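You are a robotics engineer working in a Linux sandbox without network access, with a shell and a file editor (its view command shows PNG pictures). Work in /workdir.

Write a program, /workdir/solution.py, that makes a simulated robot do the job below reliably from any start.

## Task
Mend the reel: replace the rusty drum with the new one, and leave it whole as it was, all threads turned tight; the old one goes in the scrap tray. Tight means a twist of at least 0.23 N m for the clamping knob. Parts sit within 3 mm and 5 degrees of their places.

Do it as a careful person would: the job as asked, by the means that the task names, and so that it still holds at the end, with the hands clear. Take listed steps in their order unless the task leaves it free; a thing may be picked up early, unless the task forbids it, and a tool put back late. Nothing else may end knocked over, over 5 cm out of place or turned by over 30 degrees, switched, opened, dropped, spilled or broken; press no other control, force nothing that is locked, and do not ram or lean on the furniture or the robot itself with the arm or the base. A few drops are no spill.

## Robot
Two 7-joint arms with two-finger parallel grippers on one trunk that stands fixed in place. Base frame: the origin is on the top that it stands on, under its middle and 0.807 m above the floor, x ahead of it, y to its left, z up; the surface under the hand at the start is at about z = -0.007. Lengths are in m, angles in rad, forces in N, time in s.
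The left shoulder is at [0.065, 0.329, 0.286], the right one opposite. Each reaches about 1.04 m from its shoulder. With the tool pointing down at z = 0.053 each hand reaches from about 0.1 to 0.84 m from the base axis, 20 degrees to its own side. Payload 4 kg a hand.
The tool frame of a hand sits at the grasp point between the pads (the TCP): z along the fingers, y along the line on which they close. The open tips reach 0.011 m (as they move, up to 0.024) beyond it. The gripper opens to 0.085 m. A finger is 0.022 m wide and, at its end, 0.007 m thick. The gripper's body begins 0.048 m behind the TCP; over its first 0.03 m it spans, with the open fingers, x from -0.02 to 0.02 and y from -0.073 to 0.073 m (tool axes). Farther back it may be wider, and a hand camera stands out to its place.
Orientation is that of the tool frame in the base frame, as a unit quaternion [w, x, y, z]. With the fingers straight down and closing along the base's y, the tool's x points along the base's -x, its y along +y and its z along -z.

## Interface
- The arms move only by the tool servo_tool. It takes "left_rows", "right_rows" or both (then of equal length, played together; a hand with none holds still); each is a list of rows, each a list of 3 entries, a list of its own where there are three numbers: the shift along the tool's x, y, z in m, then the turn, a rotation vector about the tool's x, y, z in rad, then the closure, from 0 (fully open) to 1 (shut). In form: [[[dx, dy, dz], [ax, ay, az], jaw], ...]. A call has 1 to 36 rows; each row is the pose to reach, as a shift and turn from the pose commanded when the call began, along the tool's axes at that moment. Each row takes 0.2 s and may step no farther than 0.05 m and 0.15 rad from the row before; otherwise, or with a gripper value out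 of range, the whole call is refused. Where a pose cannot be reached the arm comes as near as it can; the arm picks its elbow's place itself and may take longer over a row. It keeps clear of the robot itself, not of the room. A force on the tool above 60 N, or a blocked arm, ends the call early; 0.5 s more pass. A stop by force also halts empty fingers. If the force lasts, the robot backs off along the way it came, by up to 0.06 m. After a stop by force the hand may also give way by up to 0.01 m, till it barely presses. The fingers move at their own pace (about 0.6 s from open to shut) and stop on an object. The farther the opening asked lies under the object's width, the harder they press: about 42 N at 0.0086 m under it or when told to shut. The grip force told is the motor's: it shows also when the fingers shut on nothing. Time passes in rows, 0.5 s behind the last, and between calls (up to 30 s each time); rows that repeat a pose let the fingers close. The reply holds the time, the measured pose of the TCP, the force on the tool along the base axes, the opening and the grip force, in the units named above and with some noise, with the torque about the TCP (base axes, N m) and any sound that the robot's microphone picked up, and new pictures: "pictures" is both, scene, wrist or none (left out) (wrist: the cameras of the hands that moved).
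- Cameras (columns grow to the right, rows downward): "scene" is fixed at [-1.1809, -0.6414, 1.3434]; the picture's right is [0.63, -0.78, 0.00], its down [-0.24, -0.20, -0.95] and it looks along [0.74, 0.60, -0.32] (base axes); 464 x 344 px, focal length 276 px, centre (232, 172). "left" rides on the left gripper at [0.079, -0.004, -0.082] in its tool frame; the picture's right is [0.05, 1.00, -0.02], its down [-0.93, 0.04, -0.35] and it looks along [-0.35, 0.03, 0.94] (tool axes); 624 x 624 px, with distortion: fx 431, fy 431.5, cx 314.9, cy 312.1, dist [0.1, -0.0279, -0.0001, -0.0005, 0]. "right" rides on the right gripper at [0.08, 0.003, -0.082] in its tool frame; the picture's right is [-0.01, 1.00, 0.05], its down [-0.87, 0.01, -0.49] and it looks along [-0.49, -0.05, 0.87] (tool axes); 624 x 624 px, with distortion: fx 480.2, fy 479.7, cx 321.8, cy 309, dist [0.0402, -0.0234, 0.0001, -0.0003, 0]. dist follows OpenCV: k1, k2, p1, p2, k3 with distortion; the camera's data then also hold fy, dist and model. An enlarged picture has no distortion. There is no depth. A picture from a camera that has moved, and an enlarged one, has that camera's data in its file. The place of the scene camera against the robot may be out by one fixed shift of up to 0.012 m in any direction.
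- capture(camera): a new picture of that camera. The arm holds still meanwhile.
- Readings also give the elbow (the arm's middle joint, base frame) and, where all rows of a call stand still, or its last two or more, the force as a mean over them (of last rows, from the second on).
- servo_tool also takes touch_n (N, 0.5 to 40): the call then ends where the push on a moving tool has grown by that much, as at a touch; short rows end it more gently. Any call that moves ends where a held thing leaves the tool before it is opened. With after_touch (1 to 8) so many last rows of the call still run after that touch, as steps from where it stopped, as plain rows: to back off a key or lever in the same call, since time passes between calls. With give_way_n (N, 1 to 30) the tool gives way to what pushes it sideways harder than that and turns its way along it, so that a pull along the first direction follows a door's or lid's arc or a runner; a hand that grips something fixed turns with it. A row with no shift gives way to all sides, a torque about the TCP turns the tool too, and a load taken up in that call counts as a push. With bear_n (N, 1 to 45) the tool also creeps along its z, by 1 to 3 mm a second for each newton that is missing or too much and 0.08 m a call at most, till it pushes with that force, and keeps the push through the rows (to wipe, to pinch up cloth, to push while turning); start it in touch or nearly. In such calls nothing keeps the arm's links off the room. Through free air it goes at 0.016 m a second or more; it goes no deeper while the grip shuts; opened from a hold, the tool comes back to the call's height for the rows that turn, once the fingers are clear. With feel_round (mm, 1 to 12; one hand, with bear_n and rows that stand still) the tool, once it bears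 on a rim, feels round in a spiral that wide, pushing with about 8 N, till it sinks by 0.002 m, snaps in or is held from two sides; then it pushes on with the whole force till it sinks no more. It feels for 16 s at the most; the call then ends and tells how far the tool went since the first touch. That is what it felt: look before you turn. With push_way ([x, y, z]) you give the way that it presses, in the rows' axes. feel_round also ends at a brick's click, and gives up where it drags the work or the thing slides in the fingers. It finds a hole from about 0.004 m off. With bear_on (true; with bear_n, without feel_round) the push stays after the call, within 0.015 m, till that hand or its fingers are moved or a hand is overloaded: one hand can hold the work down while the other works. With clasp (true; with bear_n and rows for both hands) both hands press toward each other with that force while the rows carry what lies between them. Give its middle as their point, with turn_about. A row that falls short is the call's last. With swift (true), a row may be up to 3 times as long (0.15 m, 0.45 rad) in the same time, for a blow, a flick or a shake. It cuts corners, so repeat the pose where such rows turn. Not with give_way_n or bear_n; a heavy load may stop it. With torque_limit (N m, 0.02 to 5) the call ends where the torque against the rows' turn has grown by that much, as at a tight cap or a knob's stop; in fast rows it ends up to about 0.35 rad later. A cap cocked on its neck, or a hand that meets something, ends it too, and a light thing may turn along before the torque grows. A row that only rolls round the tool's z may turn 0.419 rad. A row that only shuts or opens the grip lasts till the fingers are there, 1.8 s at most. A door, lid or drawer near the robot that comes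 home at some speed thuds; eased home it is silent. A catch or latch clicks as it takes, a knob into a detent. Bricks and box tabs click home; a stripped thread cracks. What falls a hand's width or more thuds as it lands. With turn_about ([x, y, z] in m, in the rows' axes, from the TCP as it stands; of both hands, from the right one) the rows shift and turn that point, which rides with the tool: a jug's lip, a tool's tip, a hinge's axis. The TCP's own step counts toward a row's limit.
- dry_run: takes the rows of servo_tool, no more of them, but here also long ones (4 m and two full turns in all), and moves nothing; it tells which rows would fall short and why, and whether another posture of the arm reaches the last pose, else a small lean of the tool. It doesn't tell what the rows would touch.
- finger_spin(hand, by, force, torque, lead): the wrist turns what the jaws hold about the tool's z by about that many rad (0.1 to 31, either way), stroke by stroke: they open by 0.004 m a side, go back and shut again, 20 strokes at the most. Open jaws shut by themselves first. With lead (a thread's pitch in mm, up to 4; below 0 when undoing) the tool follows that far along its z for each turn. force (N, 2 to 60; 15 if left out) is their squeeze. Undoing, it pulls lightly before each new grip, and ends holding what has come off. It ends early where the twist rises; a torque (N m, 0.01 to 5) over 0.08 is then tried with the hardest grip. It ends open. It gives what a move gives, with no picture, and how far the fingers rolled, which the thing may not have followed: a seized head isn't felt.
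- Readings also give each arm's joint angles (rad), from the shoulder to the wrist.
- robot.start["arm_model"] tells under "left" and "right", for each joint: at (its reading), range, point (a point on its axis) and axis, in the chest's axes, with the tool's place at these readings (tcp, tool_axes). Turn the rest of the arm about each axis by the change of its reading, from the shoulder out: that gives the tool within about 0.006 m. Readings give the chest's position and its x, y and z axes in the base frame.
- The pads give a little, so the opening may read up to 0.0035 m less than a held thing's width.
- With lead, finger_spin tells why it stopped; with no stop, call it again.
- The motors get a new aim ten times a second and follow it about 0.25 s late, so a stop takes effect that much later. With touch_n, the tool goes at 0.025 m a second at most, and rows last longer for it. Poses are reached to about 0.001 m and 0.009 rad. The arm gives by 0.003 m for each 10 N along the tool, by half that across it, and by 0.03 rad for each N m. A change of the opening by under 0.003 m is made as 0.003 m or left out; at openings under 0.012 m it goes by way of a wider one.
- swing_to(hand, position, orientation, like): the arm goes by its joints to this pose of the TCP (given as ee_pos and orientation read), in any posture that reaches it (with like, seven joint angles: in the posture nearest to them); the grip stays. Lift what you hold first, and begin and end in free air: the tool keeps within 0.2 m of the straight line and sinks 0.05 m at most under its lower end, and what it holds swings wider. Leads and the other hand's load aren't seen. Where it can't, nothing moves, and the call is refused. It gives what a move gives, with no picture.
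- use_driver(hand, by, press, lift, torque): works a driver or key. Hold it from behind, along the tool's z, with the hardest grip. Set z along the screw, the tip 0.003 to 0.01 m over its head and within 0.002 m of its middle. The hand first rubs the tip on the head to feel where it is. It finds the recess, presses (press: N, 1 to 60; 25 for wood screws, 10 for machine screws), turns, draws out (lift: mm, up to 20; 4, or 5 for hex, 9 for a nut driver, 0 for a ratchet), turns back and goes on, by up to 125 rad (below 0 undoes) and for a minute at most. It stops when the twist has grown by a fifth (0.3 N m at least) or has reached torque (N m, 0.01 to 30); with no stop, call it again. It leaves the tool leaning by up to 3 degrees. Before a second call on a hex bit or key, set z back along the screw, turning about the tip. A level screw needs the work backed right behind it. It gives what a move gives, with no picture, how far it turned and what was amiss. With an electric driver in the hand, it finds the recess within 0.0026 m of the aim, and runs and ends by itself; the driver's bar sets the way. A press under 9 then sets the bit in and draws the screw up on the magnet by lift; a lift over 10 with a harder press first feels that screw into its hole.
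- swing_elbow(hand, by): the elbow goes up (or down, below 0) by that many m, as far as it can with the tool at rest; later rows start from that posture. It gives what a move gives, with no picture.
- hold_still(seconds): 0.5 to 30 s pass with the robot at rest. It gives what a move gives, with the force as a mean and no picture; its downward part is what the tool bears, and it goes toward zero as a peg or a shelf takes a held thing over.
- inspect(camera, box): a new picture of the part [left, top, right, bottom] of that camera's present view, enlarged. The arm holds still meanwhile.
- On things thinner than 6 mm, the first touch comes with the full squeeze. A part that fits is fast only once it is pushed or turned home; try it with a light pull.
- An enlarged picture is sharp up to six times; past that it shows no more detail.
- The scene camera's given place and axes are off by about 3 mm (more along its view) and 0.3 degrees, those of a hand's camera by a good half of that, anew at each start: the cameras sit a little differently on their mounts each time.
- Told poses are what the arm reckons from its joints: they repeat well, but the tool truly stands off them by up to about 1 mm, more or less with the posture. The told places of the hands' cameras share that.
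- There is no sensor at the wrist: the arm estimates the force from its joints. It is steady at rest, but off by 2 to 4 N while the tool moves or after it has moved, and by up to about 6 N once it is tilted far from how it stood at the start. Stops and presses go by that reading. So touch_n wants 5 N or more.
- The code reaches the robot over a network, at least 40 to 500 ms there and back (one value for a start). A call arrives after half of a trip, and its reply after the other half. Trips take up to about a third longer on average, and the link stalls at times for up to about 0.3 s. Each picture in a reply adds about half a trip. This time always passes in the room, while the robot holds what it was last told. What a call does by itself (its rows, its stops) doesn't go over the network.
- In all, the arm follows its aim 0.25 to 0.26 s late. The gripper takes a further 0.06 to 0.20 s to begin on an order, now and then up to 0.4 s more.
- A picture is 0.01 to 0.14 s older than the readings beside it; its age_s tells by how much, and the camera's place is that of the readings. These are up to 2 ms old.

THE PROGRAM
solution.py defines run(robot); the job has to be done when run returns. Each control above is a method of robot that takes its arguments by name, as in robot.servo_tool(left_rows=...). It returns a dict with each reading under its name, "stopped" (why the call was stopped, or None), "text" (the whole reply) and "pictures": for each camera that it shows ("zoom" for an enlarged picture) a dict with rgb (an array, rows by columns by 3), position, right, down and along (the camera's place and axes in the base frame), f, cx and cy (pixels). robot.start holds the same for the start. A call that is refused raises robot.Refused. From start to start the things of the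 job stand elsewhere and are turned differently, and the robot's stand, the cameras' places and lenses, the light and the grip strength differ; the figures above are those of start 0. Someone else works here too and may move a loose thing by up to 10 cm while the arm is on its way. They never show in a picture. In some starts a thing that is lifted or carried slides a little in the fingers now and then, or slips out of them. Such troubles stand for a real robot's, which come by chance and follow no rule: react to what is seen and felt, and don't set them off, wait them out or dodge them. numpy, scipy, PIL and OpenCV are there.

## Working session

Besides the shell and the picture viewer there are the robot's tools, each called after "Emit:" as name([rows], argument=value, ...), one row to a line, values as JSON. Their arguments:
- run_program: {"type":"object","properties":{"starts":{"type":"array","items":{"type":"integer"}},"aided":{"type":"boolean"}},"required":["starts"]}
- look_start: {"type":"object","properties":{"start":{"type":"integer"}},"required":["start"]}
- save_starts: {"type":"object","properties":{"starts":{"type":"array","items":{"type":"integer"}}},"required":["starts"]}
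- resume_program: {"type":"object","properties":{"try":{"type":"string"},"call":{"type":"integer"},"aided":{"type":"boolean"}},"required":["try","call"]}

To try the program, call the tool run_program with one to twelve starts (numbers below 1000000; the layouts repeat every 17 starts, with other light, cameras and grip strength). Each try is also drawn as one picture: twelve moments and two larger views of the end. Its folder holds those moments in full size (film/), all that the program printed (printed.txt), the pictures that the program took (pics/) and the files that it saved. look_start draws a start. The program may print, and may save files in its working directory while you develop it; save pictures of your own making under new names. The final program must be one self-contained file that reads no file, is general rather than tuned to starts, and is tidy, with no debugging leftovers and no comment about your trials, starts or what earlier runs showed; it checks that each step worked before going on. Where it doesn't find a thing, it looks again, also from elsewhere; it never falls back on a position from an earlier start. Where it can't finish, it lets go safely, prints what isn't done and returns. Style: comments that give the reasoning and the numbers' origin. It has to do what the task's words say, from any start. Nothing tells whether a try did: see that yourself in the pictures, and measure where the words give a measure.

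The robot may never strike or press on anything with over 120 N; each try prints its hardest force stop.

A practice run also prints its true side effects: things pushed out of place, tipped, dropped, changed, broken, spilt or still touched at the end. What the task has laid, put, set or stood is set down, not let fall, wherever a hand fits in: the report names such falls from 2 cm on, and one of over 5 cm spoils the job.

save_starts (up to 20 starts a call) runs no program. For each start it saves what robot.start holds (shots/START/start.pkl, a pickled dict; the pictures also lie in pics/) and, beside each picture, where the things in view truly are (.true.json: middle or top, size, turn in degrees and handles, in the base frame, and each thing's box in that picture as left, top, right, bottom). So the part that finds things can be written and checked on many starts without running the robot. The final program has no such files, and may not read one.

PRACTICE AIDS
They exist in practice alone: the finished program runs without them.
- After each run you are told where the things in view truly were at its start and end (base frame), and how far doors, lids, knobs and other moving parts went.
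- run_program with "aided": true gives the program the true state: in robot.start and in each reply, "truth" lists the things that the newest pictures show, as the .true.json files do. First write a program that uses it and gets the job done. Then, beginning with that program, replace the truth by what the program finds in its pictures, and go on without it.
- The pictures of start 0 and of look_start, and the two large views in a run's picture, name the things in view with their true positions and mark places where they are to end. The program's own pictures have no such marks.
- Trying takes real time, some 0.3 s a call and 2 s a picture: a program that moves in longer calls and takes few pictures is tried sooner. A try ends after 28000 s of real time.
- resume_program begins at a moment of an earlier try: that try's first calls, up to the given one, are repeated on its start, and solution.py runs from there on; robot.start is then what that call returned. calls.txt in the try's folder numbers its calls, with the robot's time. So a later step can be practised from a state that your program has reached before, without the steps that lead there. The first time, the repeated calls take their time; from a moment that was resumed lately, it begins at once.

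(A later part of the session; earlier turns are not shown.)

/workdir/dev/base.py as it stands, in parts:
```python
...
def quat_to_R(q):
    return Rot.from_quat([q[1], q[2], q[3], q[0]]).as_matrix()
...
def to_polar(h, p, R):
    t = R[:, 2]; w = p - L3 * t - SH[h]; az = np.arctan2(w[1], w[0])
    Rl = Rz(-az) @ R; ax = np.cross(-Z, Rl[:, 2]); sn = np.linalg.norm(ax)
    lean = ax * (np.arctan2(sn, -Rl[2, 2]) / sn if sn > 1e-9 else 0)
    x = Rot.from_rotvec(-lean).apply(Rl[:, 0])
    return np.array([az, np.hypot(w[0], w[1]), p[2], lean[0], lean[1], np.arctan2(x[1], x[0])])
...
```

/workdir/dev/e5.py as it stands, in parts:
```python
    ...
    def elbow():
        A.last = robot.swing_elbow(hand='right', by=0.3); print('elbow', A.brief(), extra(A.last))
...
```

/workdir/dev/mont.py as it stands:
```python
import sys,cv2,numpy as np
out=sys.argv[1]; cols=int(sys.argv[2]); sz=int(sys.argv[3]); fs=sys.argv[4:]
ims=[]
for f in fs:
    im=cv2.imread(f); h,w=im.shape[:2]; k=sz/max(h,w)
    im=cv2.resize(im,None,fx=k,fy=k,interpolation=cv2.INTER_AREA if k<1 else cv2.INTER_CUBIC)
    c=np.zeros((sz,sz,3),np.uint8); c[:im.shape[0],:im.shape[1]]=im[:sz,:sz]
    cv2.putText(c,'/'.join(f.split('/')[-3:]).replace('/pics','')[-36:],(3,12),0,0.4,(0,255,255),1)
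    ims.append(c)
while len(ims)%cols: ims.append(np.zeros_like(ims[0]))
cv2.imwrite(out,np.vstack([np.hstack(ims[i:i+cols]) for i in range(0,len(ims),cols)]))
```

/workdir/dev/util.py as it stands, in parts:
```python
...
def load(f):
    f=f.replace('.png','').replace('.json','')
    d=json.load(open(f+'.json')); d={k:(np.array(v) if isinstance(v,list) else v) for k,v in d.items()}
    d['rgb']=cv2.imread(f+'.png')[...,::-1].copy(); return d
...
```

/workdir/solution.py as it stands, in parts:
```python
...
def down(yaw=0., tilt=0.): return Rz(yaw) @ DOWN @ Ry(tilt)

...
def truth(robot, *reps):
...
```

View /tmp/m.png

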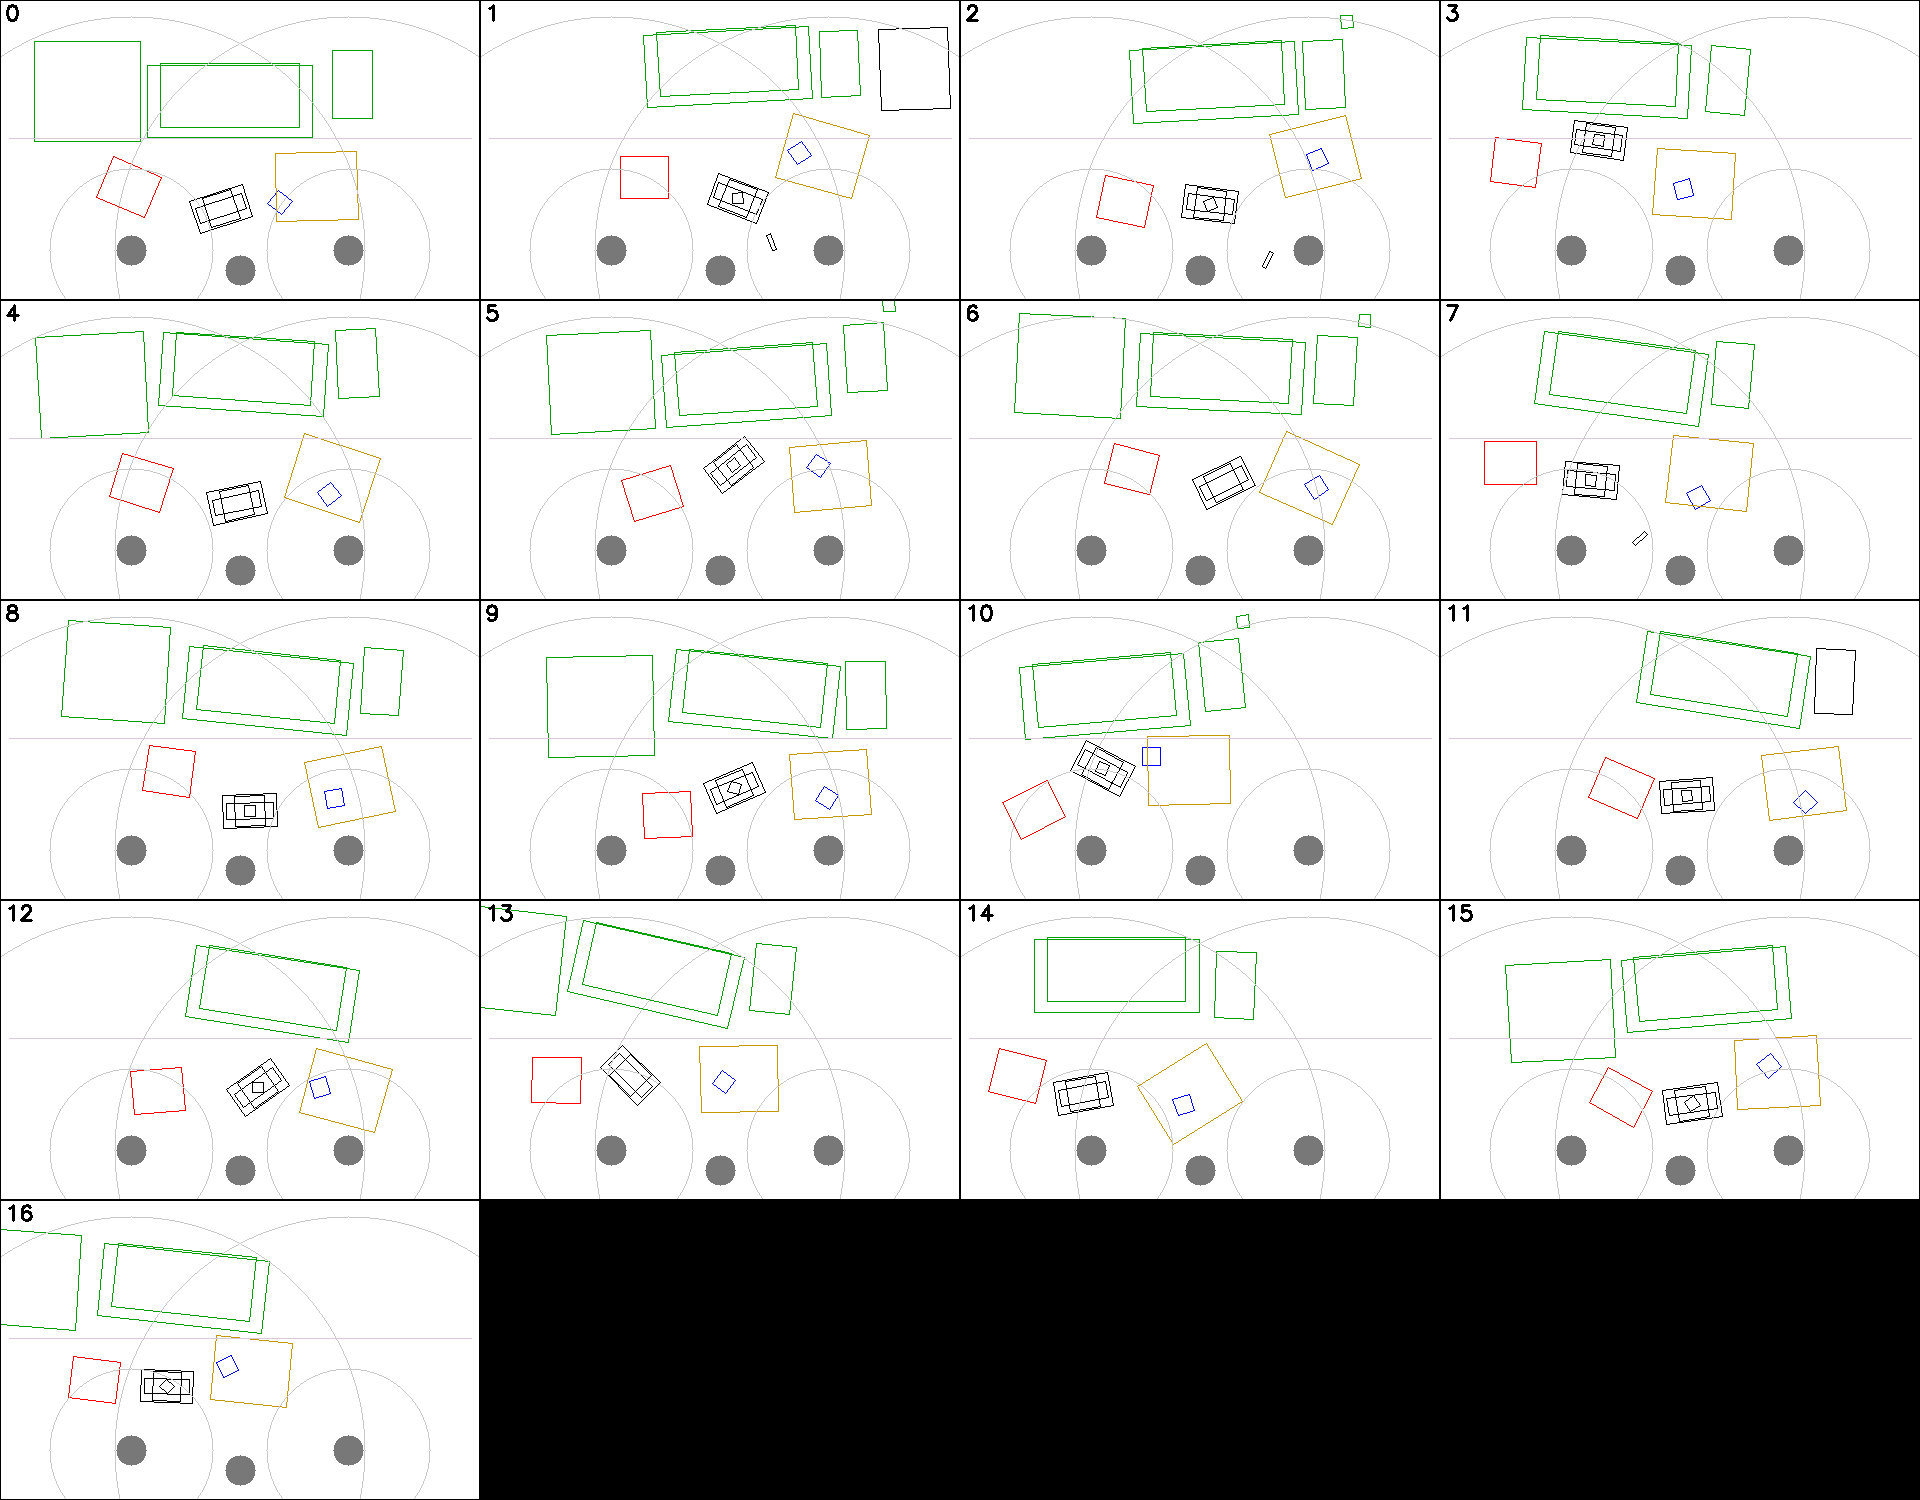

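```bash
cd /workdir; python - <<'E'
import pickle,glob,numpy as np,sys
sys.path.insert(0,'dev')
from base import *
np.set_printoptions(precision=3,suppress=True,linewidth=200)
for d in sorted(glob.glob('shots/*'),key=lambda s:int(s.split('/')[1])):
    s=pickle.load(open(d+'/start.pkl','rb')); o=[]
    for h in('left','right'):
        p=np.array(s[h+'_ee_pos']); R=quat_to_R(s[h+'_orientation']); o+=[p,to_polar(h,p,R)[[0,1,5]],np.array(s[h+'_joint angles'])[[2,6]]]
    print(d[6:],*o)
print(s.keys()); print(s['pictures']['left'].keys())
L=pickle.load(open('dev/layouts.pkl','rb'))
for k in range(17):
    T=L[k]; s=T['reel frame']['size'][0]/0.162
    print(k,np.array(T['reel parts board']['size'])/s,T['reel parts board']['yaw'],T['scrap tray']['size'],T.get('heavy hole punch',{}).get('size'))
E
```

```text
0 [0.379 0.389 0.348] [0.182 0.324 2.962] [1.318 2.723] [ 0.377 -0.004  0.244] [0.8   0.455 2.34 ] [-0.016  2.337]
1 [0.455 0.067 0.285] [-0.587  0.474 -2.555] [-0.08   2.527] [ 0.398 -0.23   0.252] [0.287 0.352 2.854] [-0.77   2.651]
2 [0.368 0.075 0.351] [-0.691  0.4   -2.452] [-0.265  2.395] [ 0.37  -0.272  0.262] [0.184 0.316 2.958] [1.395 2.236]
3 [0.396 0.495 0.321] [0.456 0.373 2.686] [ 0.658 -2.555] [0.372 0.055 0.274] [0.89  0.495 2.252] [-0.005  2.253]
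4 [0.414 0.202 0.346] [-0.349  0.376 -2.791] [-0.613  2.669] [ 0.431 -0.159  0.267] [0.431 0.409 2.712] [-0.709  2.47 ]
5 [0.439 0.135 0.28 ] [-0.474  0.426 -2.667] [-0.689  2.426] [ 0.441 -0.317  0.301] [0.033 0.381 3.108] [-1.587  2.396]
6 [0.451 0.093 0.256] [-0.545  0.457 -2.597] [-0.466  2.414] [ 0.408 -0.359  0.337] [-0.086  0.349 -3.06 ] [1.388 2.571]
7 [0.39  0.564 0.316] [0.618 0.404 2.522] [ 0.445 -2.409] [0.37  0.066 0.274] [0.906 0.503 2.236] [0.002 2.239]
8 [0.369 0.071 0.348] [-0.697  0.404 -2.444] [-0.209  2.4  ] [ 0.382 -0.256  0.348] [0.227 0.331 2.915] [1.21  2.105]
9 [0.373 0.336 0.181] [0.018 0.313 3.125] [-1.239  2.564] [ 0.307 -0.217  0.35 ] [0.428 0.272 2.714] [0.834 2.524]
10 [0.354 0.413 0.349] [0.272 0.305 2.866] [ 0.    -2.861] [0.374 0.037 0.304] [0.863 0.482 2.279] [0.007 2.285]
11 [0.368 0.076 0.339] [-0.689  0.399 -2.453] [-0.3    2.386] [ 0.365 -0.28   0.345] [0.168 0.309 2.977] [1.114 2.091]
12 [0.365 0.092 0.355] [-0.662  0.386 -2.479] [-0.346  2.412] [ 0.33  -0.179  0.318] [0.508 0.309 2.634] [-0.113  2.635]
13 [0.412 0.472 0.341] [0.383 0.38  2.759] [ 0.918 -2.557] [0.376 0.022 0.284] [0.84  0.474 2.302] [-0.005  2.302]
14 [0.406 0.441 0.348] [0.311 0.364 2.831] [ 1.183 -2.59 ] [0.37  0.065 0.329] [0.903 0.503 2.24 ] [0.075 2.267]
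15 [0.364 0.257 0.181] [-0.235  0.312 -2.909] [0.026 2.922] [ 0.36  -0.286  0.249] [0.146 0.303 2.995] [-1.302 -2.363]
16 [0.41  0.56  0.346] [0.582 0.419 2.56 ] [ 0.534 -2.417] [0.375 0.024 0.338] [0.843 0.474 2.299] [-0.01   2.299]
17 [0.366 0.402 0.351] [0.23  0.315 2.91 ] [ 0.119 -2.906] [ 0.376 -0.027  0.248] [0.766 0.438 2.374] [-0.035  2.365]
18 [0.436 0.145 0.275] [-0.456  0.419 -2.686] [-0.688  2.449] [ 0.444 -0.313  0.249] [0.044 0.385 3.097] [-1.452  2.391]
19 [0.373 0.049 0.323] [-0.733  0.421 -2.411] [-0.216  2.353] [ 0.399 -0.23   0.312] [0.288 0.353 2.852] [1.34  2.068]
25 [0.445 0.115 0.322] [-0.51   0.441 -2.633] [-0.356  2.525] [ 0.375 -0.265  0.275] [0.202 0.322 2.939] [1.396 2.243]
26 [0.374 0.335 0.181] [0.017 0.313 3.124] [ 1.243 -2.62 ] [ 0.306 -0.219  0.317] [0.425 0.27  2.719] [0.918 2.513]
34 [0.365 0.281 0.351] [-0.161  0.308 -2.981] [-1.384 -2.817] [ 0.373 -0.049  0.285] [0.733 0.421 2.409] [-0.154  2.367]
35 [0.443 0.124 0.326] [-0.494  0.435 -2.648] [-0.668  2.435] [ 0.398 -0.231  0.267] [0.287 0.352 2.854] [-0.937  2.606]
36 [0.371 0.066 0.255] [-0.705  0.408 -2.437] [-0.045  2.424] [ 0.373 -0.268  0.279] [0.195 0.32  2.945] [1.381 2.246]
42 [0.445 0.116 0.317] [-0.508  0.44  -2.636] [-0.356  2.527] [ 0.398 -0.231  0.345] [0.286 0.352 2.854] [1.421 2.246]
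43 [0.367 0.084 0.353] [-0.676  0.393 -2.464] [-0.314  2.4  ] [ 0.371 -0.272  0.307] [0.183 0.317 2.961] [1.312 2.274]
1001 [0.364 0.258 0.181] [-0.233  0.313 -2.909] [-0.03   2.904] [ 0.365 -0.279  0.352] [0.166 0.31  2.976] [1.112 2.1  ]
1002 [0.402 0.481 0.297] [0.416 0.374 2.725] [ 0.974 -2.484] [0.369 0.071 0.273] [0.914 0.506 2.228] [0.016 2.238]
1003 [0.366 0.278 0.35 ] [-0.167  0.311 -2.974] [1.292 2.466] [ 0.375 -0.025  0.255] [0.769 0.439 2.372] [-0.082  2.346]
dict_keys(['stopped', 'text', 't', 'left_ee_pos', 'left_orientation', 'left_force', 'left_ft_torque', 'left_width', 'left_finger_force', 'left_joint angles', 'left_elbow', 'right_ee_pos', 'right_orientation', 'right_force', 'right_ft_torque', 'right_width', 'right_finger_force', 'right_joint angles', 'right_elbow', 'chest position', 'chest axes', 'pictures', 'arm_model'])
dict_keys(['position', 'right', 'down', 'along', 'f', 'cx', 'cy', 'fy', 'dist', 'model', 'age_s', 'rgb'])
0 [0.239 0.201 0.017] -89.0 [0.159, 0.134, 0.029] [0.321, 0.301, 0.101]
1 [0.238 0.2   0.017] -106.0 [0.144, 0.128, 0.029] None
2 [0.238 0.2   0.017] -76.0 [0.147, 0.13, 0.03] None
3 [0.238 0.2   0.017] -94.0 [0.14, 0.133, 0.029] None
4 [0.238 0.2   0.017] -108.0 [0.16, 0.137, 0.026] [0.326, 0.306, 0.103]
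5 [0.238 0.201 0.017] -85.0 [0.155, 0.131, 0.027] [0.317, 0.298, 0.1]
6 [0.239 0.2   0.017] -114.0 [0.139, 0.124, 0.027] [0.321, 0.301, 0.101]
7 [0.239 0.2   0.018] -96.0 [0.157, 0.131, 0.029] None
8 [0.238 0.2   0.017] -78.0 [0.142, 0.139, 0.026] [0.312, 0.293, 0.098]
9 [0.238 0.2   0.017] -86.0 [0.146, 0.136, 0.028] [0.323, 0.303, 0.102]
10 [0.238 0.199 0.017] -89.0 [0.15, 0.124, 0.029] None
11 [0.238 0.2   0.017] -83.0 [0.162, 0.13, 0.027] None
12 [0.238 0.2   0.017] -105.0 [0.156, 0.131, 0.03] None
13 [0.237 0.2   0.017] -89.0 [0.149, 0.138, 0.028] [0.323, 0.303, 0.102]
14 [0.239 0.2   0.017] -58.0 [0.147, 0.135, 0.029] None
15 [0.238 0.2   0.017] -87.0 [0.152, 0.122, 0.028] [0.316, 0.297, 0.1]
16 [0.238 0.2   0.017] -96.0 [0.145, 0.125, 0.026] [0.307, 0.288, 0.097]
```

```bash
cd /workdir; ls runs/018_start1 runs/018_start1/film runs/019_start1/pics; python - <<'E'
import pickle,glob,numpy as np
a=[pickle.load(open(d+'/start.pkl','rb')) for d in ('shots/0','shots/5','shots/1002')]
for s in a: print(s['chest position'],[j['point'] for j in s['arm_model']['left']['joints'][:2]] if 'joints' in s['arm_model']['left'] else s['arm_model']['left'])
print(a[0]['text'])
E
```

```text
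runs/018_start1:
calls.txt
film
film.png
pics
printed.txt
solution.py

runs/018_start1/film:
00_923s.png
01_923s.png
02_923s.png
03_972s.png
04_972s.png
05_972s.png
06_972s.png
07_972s.png
08_972s.png
09_999s.png
10_999s.png
11_999s.png

runs/019_start1/pics:
489_right.json
489_right.png
490_right.json
490_right.png
492_right.json
492_right.png
494_right.json
494_right.png
497_right.json
497_right.png
500_right.json
500_right.png
503_right.json
503_right.png
507_right.json
507_right.png
510_right.json
510_right.png
512_right.json
512_right.png
517_right.json
517_right.png
519_right.json
519_right.png
521_right.json
521_right.png
523_right.json
523_right.png
525_right.json
525_right.png
527_right.json
527_right.png
529_right.json
529_right.png
531_right.json
531_right.png
533_right.json
533_right.png
535_right.json
535_right.png
538_right.json
538_right.png
540_right.json
540_right.png
[0.0001, -0.0, 0.2857] {'at': [1.69367, -0.49428, 1.3172, 1.72002, 0.47787, 1.55858, 2.72306], 'range': [[-3.05433, 3.05433], [-2.19911, 2.19911], [-3.05433, 3.05433], [0.03491, 2.53073], [-3.05433, 3.05433], [-2.04204, 2.04204], [-3.05433, 3.05433]], 'point': [[0.06, 0.33, -0.1283], [0.0653, 0.3293, 0.0], [0.0839, 0.4276, 0.1852], [0.0939, 0.5215, 0.3734], [0.2823, 0.432, 0.3735], [0.3791, 0.3891, 0.3721], [0.3789, 0.3891, 0.2047]], 'axis': [[0.0, 0.0, -1.0], [0.9925, -0.1225, 0.0], [0.0581, 0.4708, 0.8803], [0.3534, 0.815, -0.4592], [0.9146, -0.4041, -0.0133], [0.4041, 0.9147, 0.0007], [-0.0007, 0.0011, -1.0]], 'slides': [False, False, False, False, False, False, False], 'tcp': [0.3788, 0.3892, 0.0626], 'tool_axes': [[-1.0, -0.0025, 0.0007], [-0.0025, 1.0, 0.0011], [-0.0007, 0.0011, -1.0]]}
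[0.0001, 0.0002, 0.286] {'at': [-0.0096, 0.38903, -0.68993, 1.55928, 0.25395, 1.28456, 2.42583], 'range': [[-3.05433, 3.05433], [-2.19911, 2.19911], [-3.05433, 3.05433], [0.03491, 2.53073], [-3.05433, 3.05433], [-2.04204, 2.04204], [-3.05433, 3.05433]], 'point': [[0.06, 0.33, -0.1283], [0.0599, 0.3354, 0.0], [0.1397, 0.3425, 0.1947], [0.2157, 0.3383, 0.3909], [0.3629, 0.2022, 0.3337], [0.4395, 0.1353, 0.3038], [0.4394, 0.1351, 0.1364]], 'axis': [[0.0, 0.0, -1.0], [-0.0095, 1.0, 0.0], [0.3792, 0.0036, 0.9253], [0.5815, 0.7769, -0.2413], [0.7241, -0.6295, -0.2819], [0.656, 0.7547, -0.0004], [0.0001, -0.0005, -1.0]], 'slides': [False, False, False, False, False, False, False], 'tcp': [0.4394, 0.135, -0.0057], 'tool_axes': [[-1.0, -0.0002, -0.0001], [-0.0002, 1.0, -0.0005], [0.0001, -0.0005, -1.0]]}
[-0.0, 0.0001, 0.2856] {'at': [0.35867, 0.23335, 0.97354, 1.72159, -0.20054, 1.29154, -2.4843], 'range': [[-3.05433, 3.05433], [-2.19911, 2.19911], [-3.05433, 3.05433], [0.03491, 2.53073], [-3.05433, 3.05433], [-2.04204, 2.04204], [-3.05433, 3.05433]], 'point': [[0.06, 0.33, -0.1283], [0.0619, 0.335, 0.0], [0.1097, 0.3239, 0.2047], [0.1588, 0.3017, 0.4082], [0.3209, 0.4191, 0.3497], [0.4016, 0.4812, 0.3206], [0.4019, 0.4811, 0.1531]], 'axis': [[0.0, 0.0, -1.0], [0.351, 0.9364, 0.0], [0.2165, -0.0812, 0.9729], [-0.5559, 0.809, 0.1912], [0.7609, 0.5878, -0.2748], [-0.6114, 0.7913, -0.0003], [0.0008, 0.0003, -1.0]], 'slides': [False, False, False, False, False, False, False], 'tcp': [0.402, 0.4811, 0.0111], 'tool_axes': [[-1.0, -0.0005, -0.0008], [-0.0005, 1.0, 0.0003], [0.0008, 0.0003, -1.0]]}
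t: 0.0
left_ee_pos: [0.3791, 0.3892, 0.3484]
left_orientation: [0.0, -0.001, 1.0, 0.001]
left_force: [0.0, 0.0, 0.0]
left_ft_torque: [0.0, -0.01, -0.01]
left_width: 0.0853
left_finger_force: 0.0
left_joint angles: [1.693, -0.494, 1.318, 1.721, 0.478, 1.559, 2.723]
left_elbow: [0.0939, 0.5211, 0.6589]
right_ee_pos: [0.3767, -0.004, 0.2443]
right_orientation: [0.0, 0.001, 1.0, 0.0]
right_force: [0.0, 0.0, 0.0]
right_ft_torque: [0.0, 0.0, 0.0]
right_width: 0.0853
right_finger_force: 0.0
right_joint angles: [0.787, 0.4, -0.016, 1.56, 0.007, 1.18, 2.337]
right_elbow: [0.1791, -0.218, 0.6729]
chest position: [0.0001, -0.0, 0.2857]
chest axes: [[1.0, -0.0004, 0.0], [0.0004, 1.0, 0.0], [0.0, 0.0, 1.0]]
```

View /workdir/runs/018_start1/film.png

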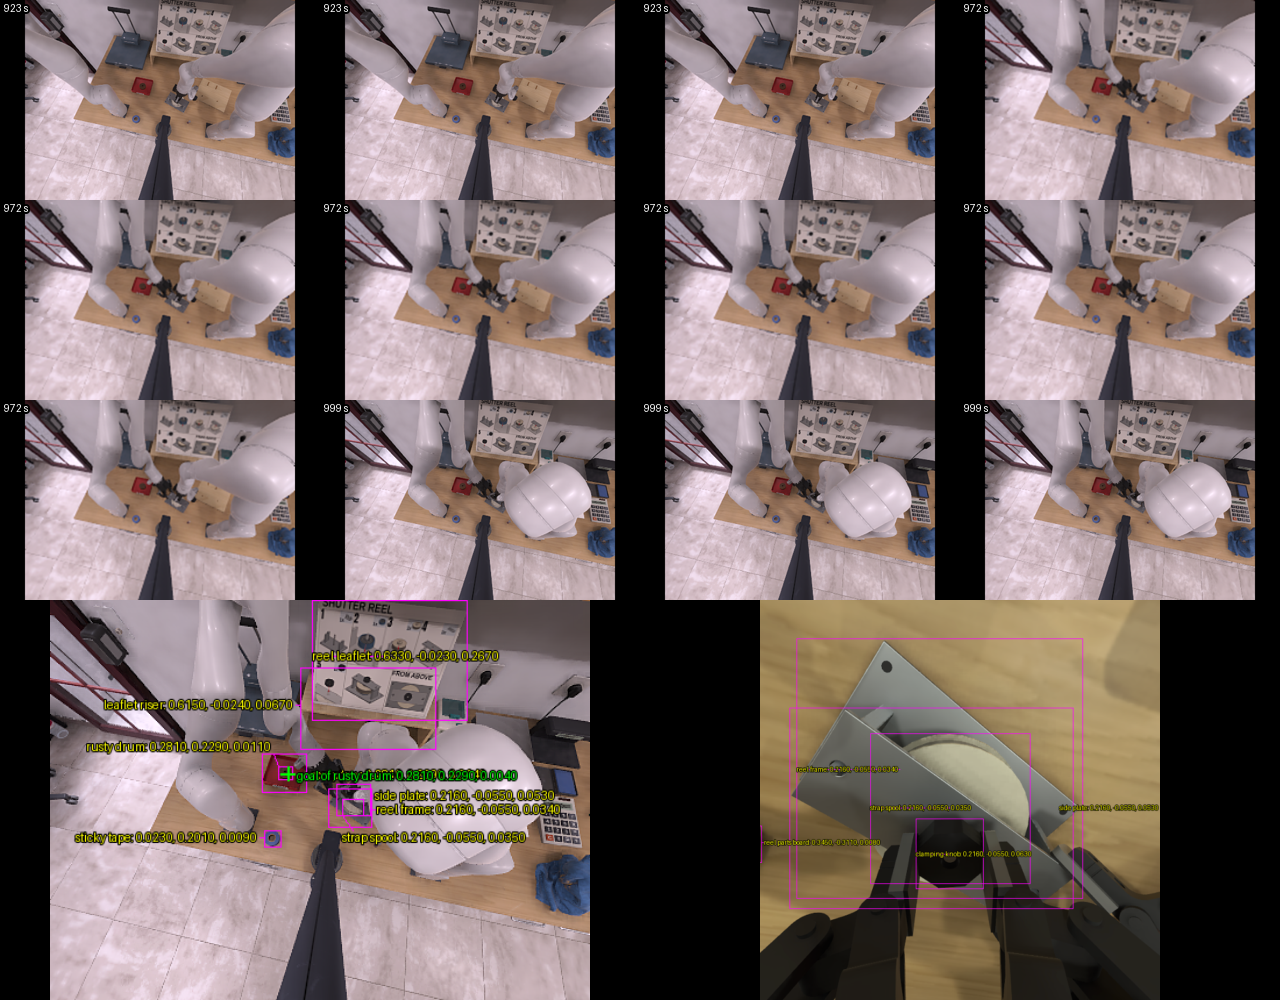

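```bash
cd /workdir; mkdir -p dev/src; cat > dev/src/a_head.py <<'E'
"""Replace the rusty spring drum of a strap reel with the new one."""
import itertools

import cv2
import numpy as np
from scipy.spatial.distance import cdist
from scipy.spatial.transform import Rotation

UP = np.array([0.0, 0.0, 1.0])


class Trouble(Exception):
    """A step did not go as planned; a fresh look and another go may mend it."""


class Slipped(Trouble):
    """The held part has left the fingers."""


def wrap(angle, period=2 * np.pi):
    return (angle + period / 2) % period - period / 2


def bearing(vector):
    return np.arctan2(vector[1], vector[0])


def level(angle):
    """The level unit vector of this bearing."""
    return np.array([np.cos(angle), np.sin(angle), 0.0])


def turn(vector):
    return Rotation.from_rotvec(vector).as_matrix()


def turn_vector(matrix):
    return Rotation.from_matrix(matrix).as_rotvec()


def turn_between(a, b):
    """The shortest rotation vector that takes unit vector a to unit vector b."""
    axis = np.cross(a, b)
    sine = np.linalg.norm(axis)
    return axis * np.arctan2(sine, a @ b) / max(sine, 1e-12)


def facing(heading, tilt=0.0):
    """Tool axes: fingers down, camera toward heading, fingers then tipped that way by tilt."""
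    return Rotation.from_euler("ZXY", [heading, np.pi, tilt]).as_matrix()

E
cat > dev/src/b_arm.py <<'E'

# ---------------------------------------------------------------- the arms

# Link lengths and the shoulder's place, as robot.start["arm_model"] gives them.
UPPER_ARM, FOREARM, HAND = 0.4208, 0.3144, 0.3095
SHOULDER = np.array([0.06, 0.33, 0.2857])
# The elbow's range lets the wrist be 0.244 to 0.735 m from the shoulder; these keep off the ends.
NEAREST, FARTHEST = 0.252, 0.728
# The last joint ends at 3.05 rad, and beyond 2.6 rad the arm makes way with its elbow.
MOST_ROLL = 2.55
# Along this x a hand passes both arms' feet and the mast, and stays short of the bench's back.
LANE = 0.28
WIDEST = 0.085


def tip_reach(opening):
    """How far the fingertips stand beyond the TCP: they swing on links 57 mm long."""
    return np.sqrt(0.05705 ** 2 - (opening / 2 - 0.0051) ** 2) - 0.0325


def closure(opening):
    return float(np.clip(1 - opening / WIDEST, 0, 1))


class Arm:
    """One arm. Every move starts from the measured pose, so errors do not add up."""

    def __init__(self, robot, hand):
        self.robot, self.hand = robot, hand
        self.side = 1 if hand == "left" else -1
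        self.shoulder = SHOULDER * [1, self.side, 1]
        self.opening = WIDEST
        self.mount_error = np.zeros(6)
        self.note(robot.start)

    def note(self, reply):
        def read(name):
            return np.array(reply[f"{self.hand}_{name}"], float)

        self.reply = reply
        self.pos, self.joints = read("ee_pos"), read("joint angles")
        self.rot = Rotation.from_quat(np.roll(read("orientation"), -1)).as_matrix()
        self.width, self.force, self.torque = float(read("width")), read("force"), read("ft_torque")

    def posture(self, pos, rot):
        """Joint angles and the elbow's place for a pose, with the elbow as high as it goes."""
        wrist = pos - HAND * rot[:, 2] - self.shoulder
        out = level(bearing(wrist))
        across = np.cross(UP, out)
        bend = np.arccos(np.clip(
            (wrist @ wrist - UPPER_ARM ** 2 - FOREARM ** 2) / (2 * UPPER_ARM * FOREARM), -1, 1))
        pitch = np.arctan2(wrist @ out, wrist[2]) - np.arctan2(
            FOREARM * np.sin(bend), UPPER_ARM + FOREARM * np.cos(bend))
        forearm = np.sin(pitch + bend) * out + np.cos(pitch + bend) * UP
        hinge = turn_between(forearm, rot[:, 2])
        flex = np.linalg.norm(hinge)
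        hinge /= flex
        twist = np.arctan2(np.cross(across, hinge) @ forearm, across @ hinge)
        zero = np.cross(rot[:, 2], hinge)
        roll = np.arctan2(np.cross(zero, rot[:, 0]) @ rot[:, 2], zero @ rot[:, 0])
        joints = [-self.side * bearing(wrist), pitch, 0, bend, self.side * twist, flex, self.side * roll]
        return np.array(joints), self.shoulder + UPPER_ARM * (np.sin(pitch) * out + np.cos(pitch) * UP)

    def send(self, rows, pictures="none", **options):
        """Play rows; tell whether the touch or twist asked for has ended them."""
        self.note(self.robot.servo_tool(**{self.hand + "_rows": rows}, pictures=pictures, **options))
        stopped = self.reply["stopped"]
        if stopped and "left the tool" in stopped:
            raise Slipped("the part slipped out of the fingers")
        if stopped and not options:
            raise Trouble(f"the {self.hand} arm was stopped: {stopped}")
        if "out of reach" in self.reply["text"]:
            raise Trouble(f"the {self.hand} arm fell short of its pose")
        return bool(stopped)

    def row(self, shift=(0, 0, 0), spin=(0, 0, 0)):
        """A row from a shift and a rotation vector in the base's axes."""
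        return [(shift @ self.rot).tolist(), (spin @ self.rot).tolist(), closure(self.opening)]

    def follow(self, poses, **options):
        for first in range(0, len(poses), 36):
            rows = [self.row(pos - self.pos, turn_vector(rot @ self.rot.T))
                    for pos, rot in poses[first:first + 36]]
            if self.send(rows, **options):
                return True
        return False

    def line(self, pos, rot=None, step=0.02, **options):
        """Move straight, by step (m) a row."""
        shift = pos - self.pos
        spin = np.zeros(3) if rot is None else turn_vector(rot @ self.rot.T)
        count = int(max(np.linalg.norm(shift) / step, np.linalg.norm(spin) / 0.12)) + 1
        return self.follow([(self.pos + shift * part, turn(spin * part) @ self.rot)
                            for part in np.arange(1, count + 1) / count], **options)

    def settle(self, pos, rot):
        """Go straight to a pose near by and trim away what the arm is off."""
        for _ in range(3):
            if np.linalg.norm(pos - self.pos) < 0.0002 and np.abs(rot - self.rot).max() < 0.004:
                return
            self.line(pos, rot)

    def route(self, pos, rot):
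        """Poses from here to there, along the lane and never through the end of the wrist's roll."""
        def split(pos, rot):
            wrist = pos - HAND * rot[:, 2]
            lean = turn_between(-UP, rot[:, 2])
            roll = wrap(bearing(turn(-lean) @ rot[:, 0]) - bearing(wrist - self.shoulder))
            return np.array([wrist[0], wrist[1], pos[2], lean[0], lean[1], roll])

        start, end = split(self.pos, self.rot), split(pos, rot)
        last_joint = -self.side * self.joints[6]
        start[5] = last_joint + wrap(start[5] - last_joint)
        part = np.linspace(0, 1, 400)
        way = start + np.outer(part, end - start)
        in_lane = np.minimum(1, np.minimum(part, 1 - part) * abs(end[1] - start[1]) / 0.1)
        way[:, 0] += in_lane * (LANE - way[:, 0])
        out = way[:, :2] - self.shoulder[:2]
        rots = (Rotation.from_rotvec(way[:, 3:6] * [1, 1, 0])
                * Rotation.from_rotvec(np.outer(way[:, 5] + bearing(out.T), UP))).as_matrix() @ facing(0)
        places = way[:, :3] + HAND * rots[:, :, 2] * [1, 1, 0]
        # Where the wrist would come too near to its shoulder, it goes over it.
        rise = np.sqrt(np.maximum(0, NEAREST ** 2 - (out ** 2).sum(1)))
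        over = self.shoulder[2] + rise + HAND * rots[:, 2, 2]
        places[:, 2] = np.where(rise > 0, np.maximum(places[:, 2], over), places[:, 2])
        swung = Rotation.from_matrix(rots[1:] @ rots[:-1].transpose(0, 2, 1)).magnitude()
        rows = np.cumsum(np.maximum(np.linalg.norm(np.diff(places, axis=0), axis=1) / 0.025, swung / 0.11))
        picked = np.flatnonzero(np.diff(rows.astype(int))) + 1
        return [(places[i], rots[i]) for i in picked] + [(pos, rot)]

    def travel(self, pos, rot):
        """Go to a pose in free air, and raise the elbow again if it has drifted aside."""
        self.follow(self.route(pos, rot))
        if abs(self.joints[2]) > 0.45:
            self.swing(pos, rot)

    def swing(self, pos, rot):
        try:
            self.note(self.robot.swing_to(
                hand=self.hand, position=pos.tolist(), like=self.posture(pos, rot)[0].tolist(),
                orientation=np.roll(Rotation.from_matrix(rot).as_quat(), 1).tolist()))
        except self.robot.Refused:
            self.follow(self.route(pos, rot))

    def lookout(self, outward):
        """A pose 0.31 m up, swung outward by this angle, with the camera looking straight down."""
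        rot = facing(self.side * outward, 0.35)
        return self.shoulder + 0.18 * level(self.side * outward) + 0.315 * UP + HAND * rot[:, 2], rot

    def grip(self, opening):
        self.opening = opening
        self.send([self.row()] * 2)

E
cat > dev/hook.py <<'E'


# ================= development hook (not part of the final program)
import pickle as _pickle, traceback as _tb
class _Log:
    def __init__(s, robot): s._r = robot; s.start = robot.start; s.Refused = robot.Refused; s.log = []; s.n = 0; s.truth = {}; s._t(robot.start)
    def _t(s, r):
        t = r.get('truth') or []
        for x in t: s.truth[x['name']] = x
    def __getattr__(s, name):
        def call(**kw):
            s.n += 1
            try: r = getattr(s._r, name)(**kw)
            except Exception as e:
                print(f'  [{s.n}] REFUSED', name, e); raise
            s._t(r)
            d = {k: v for k, v in r.items() if k != 'pictures'}; d['call'] = (s.n, name, kw)
            d['pictures'] = {c: {k: v for k, v in p.items() if k != 'rgb'} for c, p in (r.get('pictures') or {}).items()}
            s.log.append(d)
            ex = [l for l in r['text'].split('\n') if not l.startswith(('t:', 'left_', 'right_', 'chest', 'head', 'left joints', 'right joints', 'stops so')) and "row's line" not in l and l.strip()]
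            if ex and not d['pictures']: print(f'  [{s.n}]', ex)
            return r
        return call
_run = run
def run(robot):
    global LOG
    LOG = _Log(robot)
    try: _run(LOG)
    except Exception: print(_tb.format_exc())
    finally:
        _pickle.dump(LOG.log, open('log.pkl', 'wb')); print('calls', LOG.n, 'pictures', sum(len(d['pictures']) for d in LOG.log))
E
cat > dev/c1.py <<'E'
def run(robot):
    arms = [Arm(robot, h) for h in ('left', 'right')]
    def look(a): a.send([a.row()], pictures='wrist')
    for a in arms:
        out = a.pos - a.shoulder
        a.line(np.array([0.29, a.pos[1], 0.27]))
    for a in arms:
        a.follow(a.route(*a.lookout(1.15))); print(a.joints)
    for a in arms:
        for o in (1.15, -1.15, -0.4, 0.4, 1.15):
            a.swing(*a.lookout(o))
            if o != 1.15 or a.seen if hasattr(a, 'seen') else False: look(a)
            a.seen = True
    T = robot.truth
    def options(p):
        o = []
        for a in arms:
            d = np.linalg.norm((p - a.shoulder)[:2]); o.append((min(d - 0.22, 0.71 - d), a))
        return max(o, key=lambda x: x[0])[1]
    p = np.array(T['reel frame']['centre']); p[2] = 0.13; a = options(p); az = bearing(p - a.shoulder); print(a.hand, p)
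    yaw = np.radians(T['reel frame']['yaw'])
    hs = sorted([wrap(yaw + k * np.pi / 2 - az) for k in range(4)])
    for h in hs:
        if (p + 0.11 * level(az + h))[0] > 0.42: continue
        a.travel(p, facing(az + np.clip(h, -2.4, 2.4))); look(a); print(a.joints, a.reply['t'])
    a.travel(*a.lookout(1.15))
    p = np.array(T['new drum']['centre']); p[2] = 0.11; a = options(p); az = bearing(p - a.shoulder); print(a.hand, p)
    if np.linalg.norm((p - a.shoulder)[:2]) > 0.70: p -= 0.03 * level(az)
    a.travel(p, facing(az + 1.5 * a.side * -1)); look(a)
    a.travel(*a.lookout(1.15))
E
cat dev/src/a_head.py dev/src/b_arm.py dev/c1.py dev/hook.py > solution.py; python -c "import solution"
```

```text
(no output)
```

Emit:
run_program(starts=[0,14], aided=true)

```text
start 0: the program ran to its end; ended at 130 s after 44 calls; force stops 0; side effects: none; picture: runs/020_start0/film.png
truly, at the start (base frame, m): reel frame middle [0.186, 0.057, 0.029], turned -72.0 degrees; new drum middle [0.205, -0.121, 0.009], turned 140.0 degrees; strap spool middle [0.186, 0.057, 0.03], turned -72.0 degrees; side plate middle [0.186, 0.057, 0.048], turned -72.0 degrees; reel scrap top [0.251, 0.337, -0.003], turned -113.0 degrees; reel leaflet middle [0.529, 0.03, 0.261], turned -90.0 degrees; leaflet riser middle [0.511, 0.031, 0.061], turned -90.0 degrees; punch lever middle [0.599, 0.463, 0.273], turned to -0.0 degrees (shut 0.0, open 60.0); reel parts board middle [0.253, -0.233, 0.002], turned -89.0 degrees; punch pins middle [0.609, 0.463, 0.068], slid to -0.0 (shut 0.0, open 0.015); punch waste drawer middle [0.505, 0.464, 0.005], slid to 0.0 (shut 0.0, open 0.117); scrap tray middle [0.251, 0.337, 0.008], turned -113.0 degrees; heavy hole punch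 middle [0.541, 0.463, 0.044], turned -90.0 degrees; label roll lid middle [0.609, -0.342, 0.092], turned to -0.0 degrees (shut 0.0, open 100.0); postage label printer middle [0.562, -0.342, 0.04], turned -90.0 degrees
truly, at the end (base frame, m): reel frame middle [0.186, 0.057, 0.029], turned -72.0 degrees; new drum middle [0.205, -0.121, 0.009], turned 140.0 degrees; strap spool middle [0.186, 0.057, 0.03], turned -72.0 degrees; side plate middle [0.186, 0.057, 0.048], turned -72.0 degrees; reel scrap top [0.251, 0.337, -0.003], turned -113.0 degrees; receipt pad middle [0.21, -0.57, -0.004], turned 93.0 degrees; calculator one key middle [0.201, -0.707, 0.01], slid to -0.0 (shut 0.0, open 0.002); calculator four key middle [0.23, -0.706, 0.013], slid to -0.0 (shut 0.0, open 0.002); calculator clear key middle [0.172, -0.709, 0.007], slid to -0.0 (shut 0.0, open 0.002); calculator seven key middle [0.259, -0.704, 0.016], slid to -0.0 (shut 0.0, open 0.002); calculator two key middle [0.203, -0.737, 0.01], slid to -0.0 (shut 0.0, open 0.002); calculator five key middle [0.232, -0.736, 0.013], slid to -0.0 (shut 0.0, open 0.002); calculator zero key middle [0.174, -0.739, 0.007], slid to -0.0 (shut 0.0, open 0.002); calculator eight key middle [0.261, -0.734, 0.016], slid to -0.0 (shut 0.0, open 0.002); calculator three key middle [0.205, -0.767, 0.01], slid to -0.0 (shut 0.0, open 0.002); calculator six key middle [0.234, -0.766, 0.013], slid to -0.0 (shut 0.0, open 0.002)
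truly, parts that move: punch lever turns from 0 (shut) to 60 (open) degrees: -0 at the start, -0 to -0 on the way, -0 at the end; punch pins slides from 0 (shut) to 15 (open) mm: -0 at the start, -0 to -0 on the way, -0 at the end; punch waste drawer slides from 0 (shut) to 117 (open) mm: 0 at the start, 0 to 0 on the way, 0 at the end; label roll lid turns from 0 (shut) to 100 (open) degrees: -0 at the start, -0 to -0 on the way, -0 at the end; top left bench drawer slides from 0 (shut) to 450 (open) mm: 0 at the start, 0 to 0 on the way, 0 at the end; postage label printer print button slides from 0 (shut) to 2 (open) mm: -0 at the start, -0 to -0 on the way, -0 at the end; postal scale tare button slides from 0 (shut) to 2 (open) mm: -0 at the start, -0 to -0 on the way, -0 at the end; calculator one key slides from 0 (shut) to 2 (open) mm: -0 at the start, -0 to -0 on the way, -0 at the end
[-0.305 -0.394  0.538  2.168  0.361  0.998 -0.452]
[-0.237 -0.403  0.578  2.161  0.393  1.021 -0.497]
right [0.186 0.057 0.13 ]
[ 1.26   0.457  0.01   1.906 -0.005  0.777 -2.388] 74.6
[ 0.997  0.492 -0.361  1.894  0.237  0.799 -1.178] 78.9
[ 1.262  0.459  0.014  1.901 -0.012  0.785  0.642] 86.2
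[ 0.96   0.497 -0.414  1.899  0.278  0.796  1.93 ] 90.7
left [ 0.205 -0.121  0.11 ]
calls 44 pictures 13

start 14: the program ran to its end; ended at 135 s after 44 calls; force stops 0; side effects: none; picture: runs/020_start14/film.png
truly, at the start (base frame, m): reel frame middle [0.23, 0.354, 0.027], turned -80.0 degrees; new drum middle [0.197, 0.049, 0.007], turned 107.0 degrees; strap spool middle [0.23, 0.354, 0.027], turned -80.0 degrees; side plate middle [0.23, 0.354, 0.046], turned -80.0 degrees; reel scrap top [0.285, 0.554, -0.005], turned -104.0 degrees; reel leaflet middle [0.607, 0.253, 0.259], turned -90.0 degrees; punch lever middle [0.617, 0.697, 0.269], turned to -0.0 degrees (shut 0.0, open 60.0); postage label printer print button middle [0.529, -0.133, 0.085], slid to -0.0 (shut 0.0, open 0.002); leaflet riser middle [0.588, 0.253, 0.058], turned -90.0 degrees; reel parts board middle [0.23, 0.031, 0.0], turned -58.0 degrees; label roll lid middle [0.606, -0.108, 0.088], turned to -0.0 degrees (shut 0.0, open 100.0); scrap tray middle [0.285, 0.554, 0.005], turned -104.0 degrees; postage label printer middle [0.56, -0.107, 0.037], turned -92.0 degrees; punch pins middle [0.628, 0.697, 0.065], slid to -0.0 (shut 0.0, open 0.015); punch waste drawer middle [0.524, 0.7, 0.003], slid to 0.0 (shut 0.0, open 0.116)
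truly, at the end (base frame, m): reel frame middle [0.23, 0.354, 0.027], turned -80.0 degrees; new drum middle [0.197, 0.049, 0.007], turned 107.0 degrees; strap spool middle [0.23, 0.354, 0.027], turned -80.0 degrees; side plate middle [0.23, 0.354, 0.046], turned -80.0 degrees; clamping knob middle [0.23, 0.354, 0.058], turned 147.0 degrees; reel scrap top [0.285, 0.554, -0.005], turned -104.0 degrees; calculator minus key middle [0.194, -0.553, 0.008], slid to -0.0 (shut 0.0, open 0.002); calculator times key middle [0.223, -0.552, 0.011], slid to -0.0 (shut 0.0, open 0.002); calculator plus key middle [0.165, -0.554, 0.005], slid to -0.0 (shut 0.0, open 0.002); calculator divide key middle [0.252, -0.551, 0.014], slid to -0.0 (shut 0.0, open 0.002); calculator three key middle [0.193, -0.523, 0.008], slid to -0.0 (shut 0.0, open 0.002); calculator six key middle [0.222, -0.522, 0.011], slid to -0.0 (shut 0.0, open 0.002); calculator equals key middle [0.164, -0.524, 0.005], slid to -0.0 (shut 0.0, open 0.002); calculator nine key middle [0.251, -0.521, 0.014], slid to -0.0 (shut 0.0, open 0.002); calculator two key middle [0.192, -0.493, 0.008], slid to -0.0 (shut 0.0, open 0.002); calculator five key middle [0.221, -0.492, 0.011], slid to -0.0 (shut 0.0, open 0.002)
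truly, parts that move: punch lever turns from 0 (shut) to 60 (open) degrees: -0 at the start, -0 to -0 on the way, -0 at the end; postage label printer print button slides from 0 (shut) to 2 (open) mm: -0 at the start, -0 to -0 on the way, -0 at the end; label roll lid turns from 0 (shut) to 100 (open) degrees: -0 at the start, -0 to -0 on the way, -0 at the end; punch pins slides from 0 (shut) to 15 (open) mm: -0 at the start, -0 to -0 on the way, -0 at the end; punch waste drawer slides from 0 (shut) to 116 (open) mm: 0 at the start, 0 to 0 on the way, 0 at the end; postal scale tare button slides from 0 (shut) to 2 (open) mm: -0 at the start, -0 to -0 on the way, -0 at the end; calculator nine key slides from 0 (shut) to 2 (open) mm: -0 at the start, -0 to -0 on the way, -0 at the end; calculator divide key slides from 0 (shut) to 2 (open) mm: -0 at the start, -0 to -0 on the way, -0 at the end
[ 0.789 -0.911  0.695  2.162  0.88   1.653 -1.325]
[-0.065 -0.461  0.648  2.164  0.485  1.068 -0.625]
right [0.23  0.354 0.13 ]
[ 1.319  1.192 -0.047  0.389  0.047  1.562 -2.412] 78.5
[ 1.295  1.196 -0.173  0.387  0.157  1.564 -1.185] 82.5
[ 1.274  1.201 -0.316  0.394  0.298  1.562  0.349] 87.2
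[ 1.323  1.19  -0.023  0.393  0.024  1.56   1.988] 94.1
right [0.197 0.049 0.11 ]
calls 44 pictures 13
```

```bash
cd /workdir; ls runs/020_start0 runs/020_start0/pics | tr '\n' ' '; python dev/mont.py /tmp/m.png 5 390 runs/020_start0/pics/*.png; head -12 runs/020_start0/calls.txt
```

```text
runs/020_start0: calls.txt film film.png log.pkl pics printed.txt solution.py  runs/020_start0/pics: 000_left.json 000_left.png 000_right.json 000_right.png 000_scene.json 000_scene.png 012_left.json 012_left.png 014_left.json 014_left.png 017_left.json 017_left.png 019_left.json 019_left.png 024_right.json 024_right.png 026_right.json 026_right.png 029_right.json 029_right.png 031_right.json 031_right.png 035_right.json 035_right.png 038_right.json 038_right.png 042_right.json 042_right.png 044_right.json 044_right.png 054_left.json 054_left.png 1 1.8 s servo_tool
2 3.4 s servo_tool
3 11.2 s servo_tool
4 12.6 s servo_tool
5 20.4 s servo_tool
6 21.8 s servo_tool
7 24.8 s swing_to
8 31.4 s swing_to
9 32.2 s servo_tool
10 34.8 s swing_to
11 35.6 s servo_tool
12 38.5 s swing_to
```

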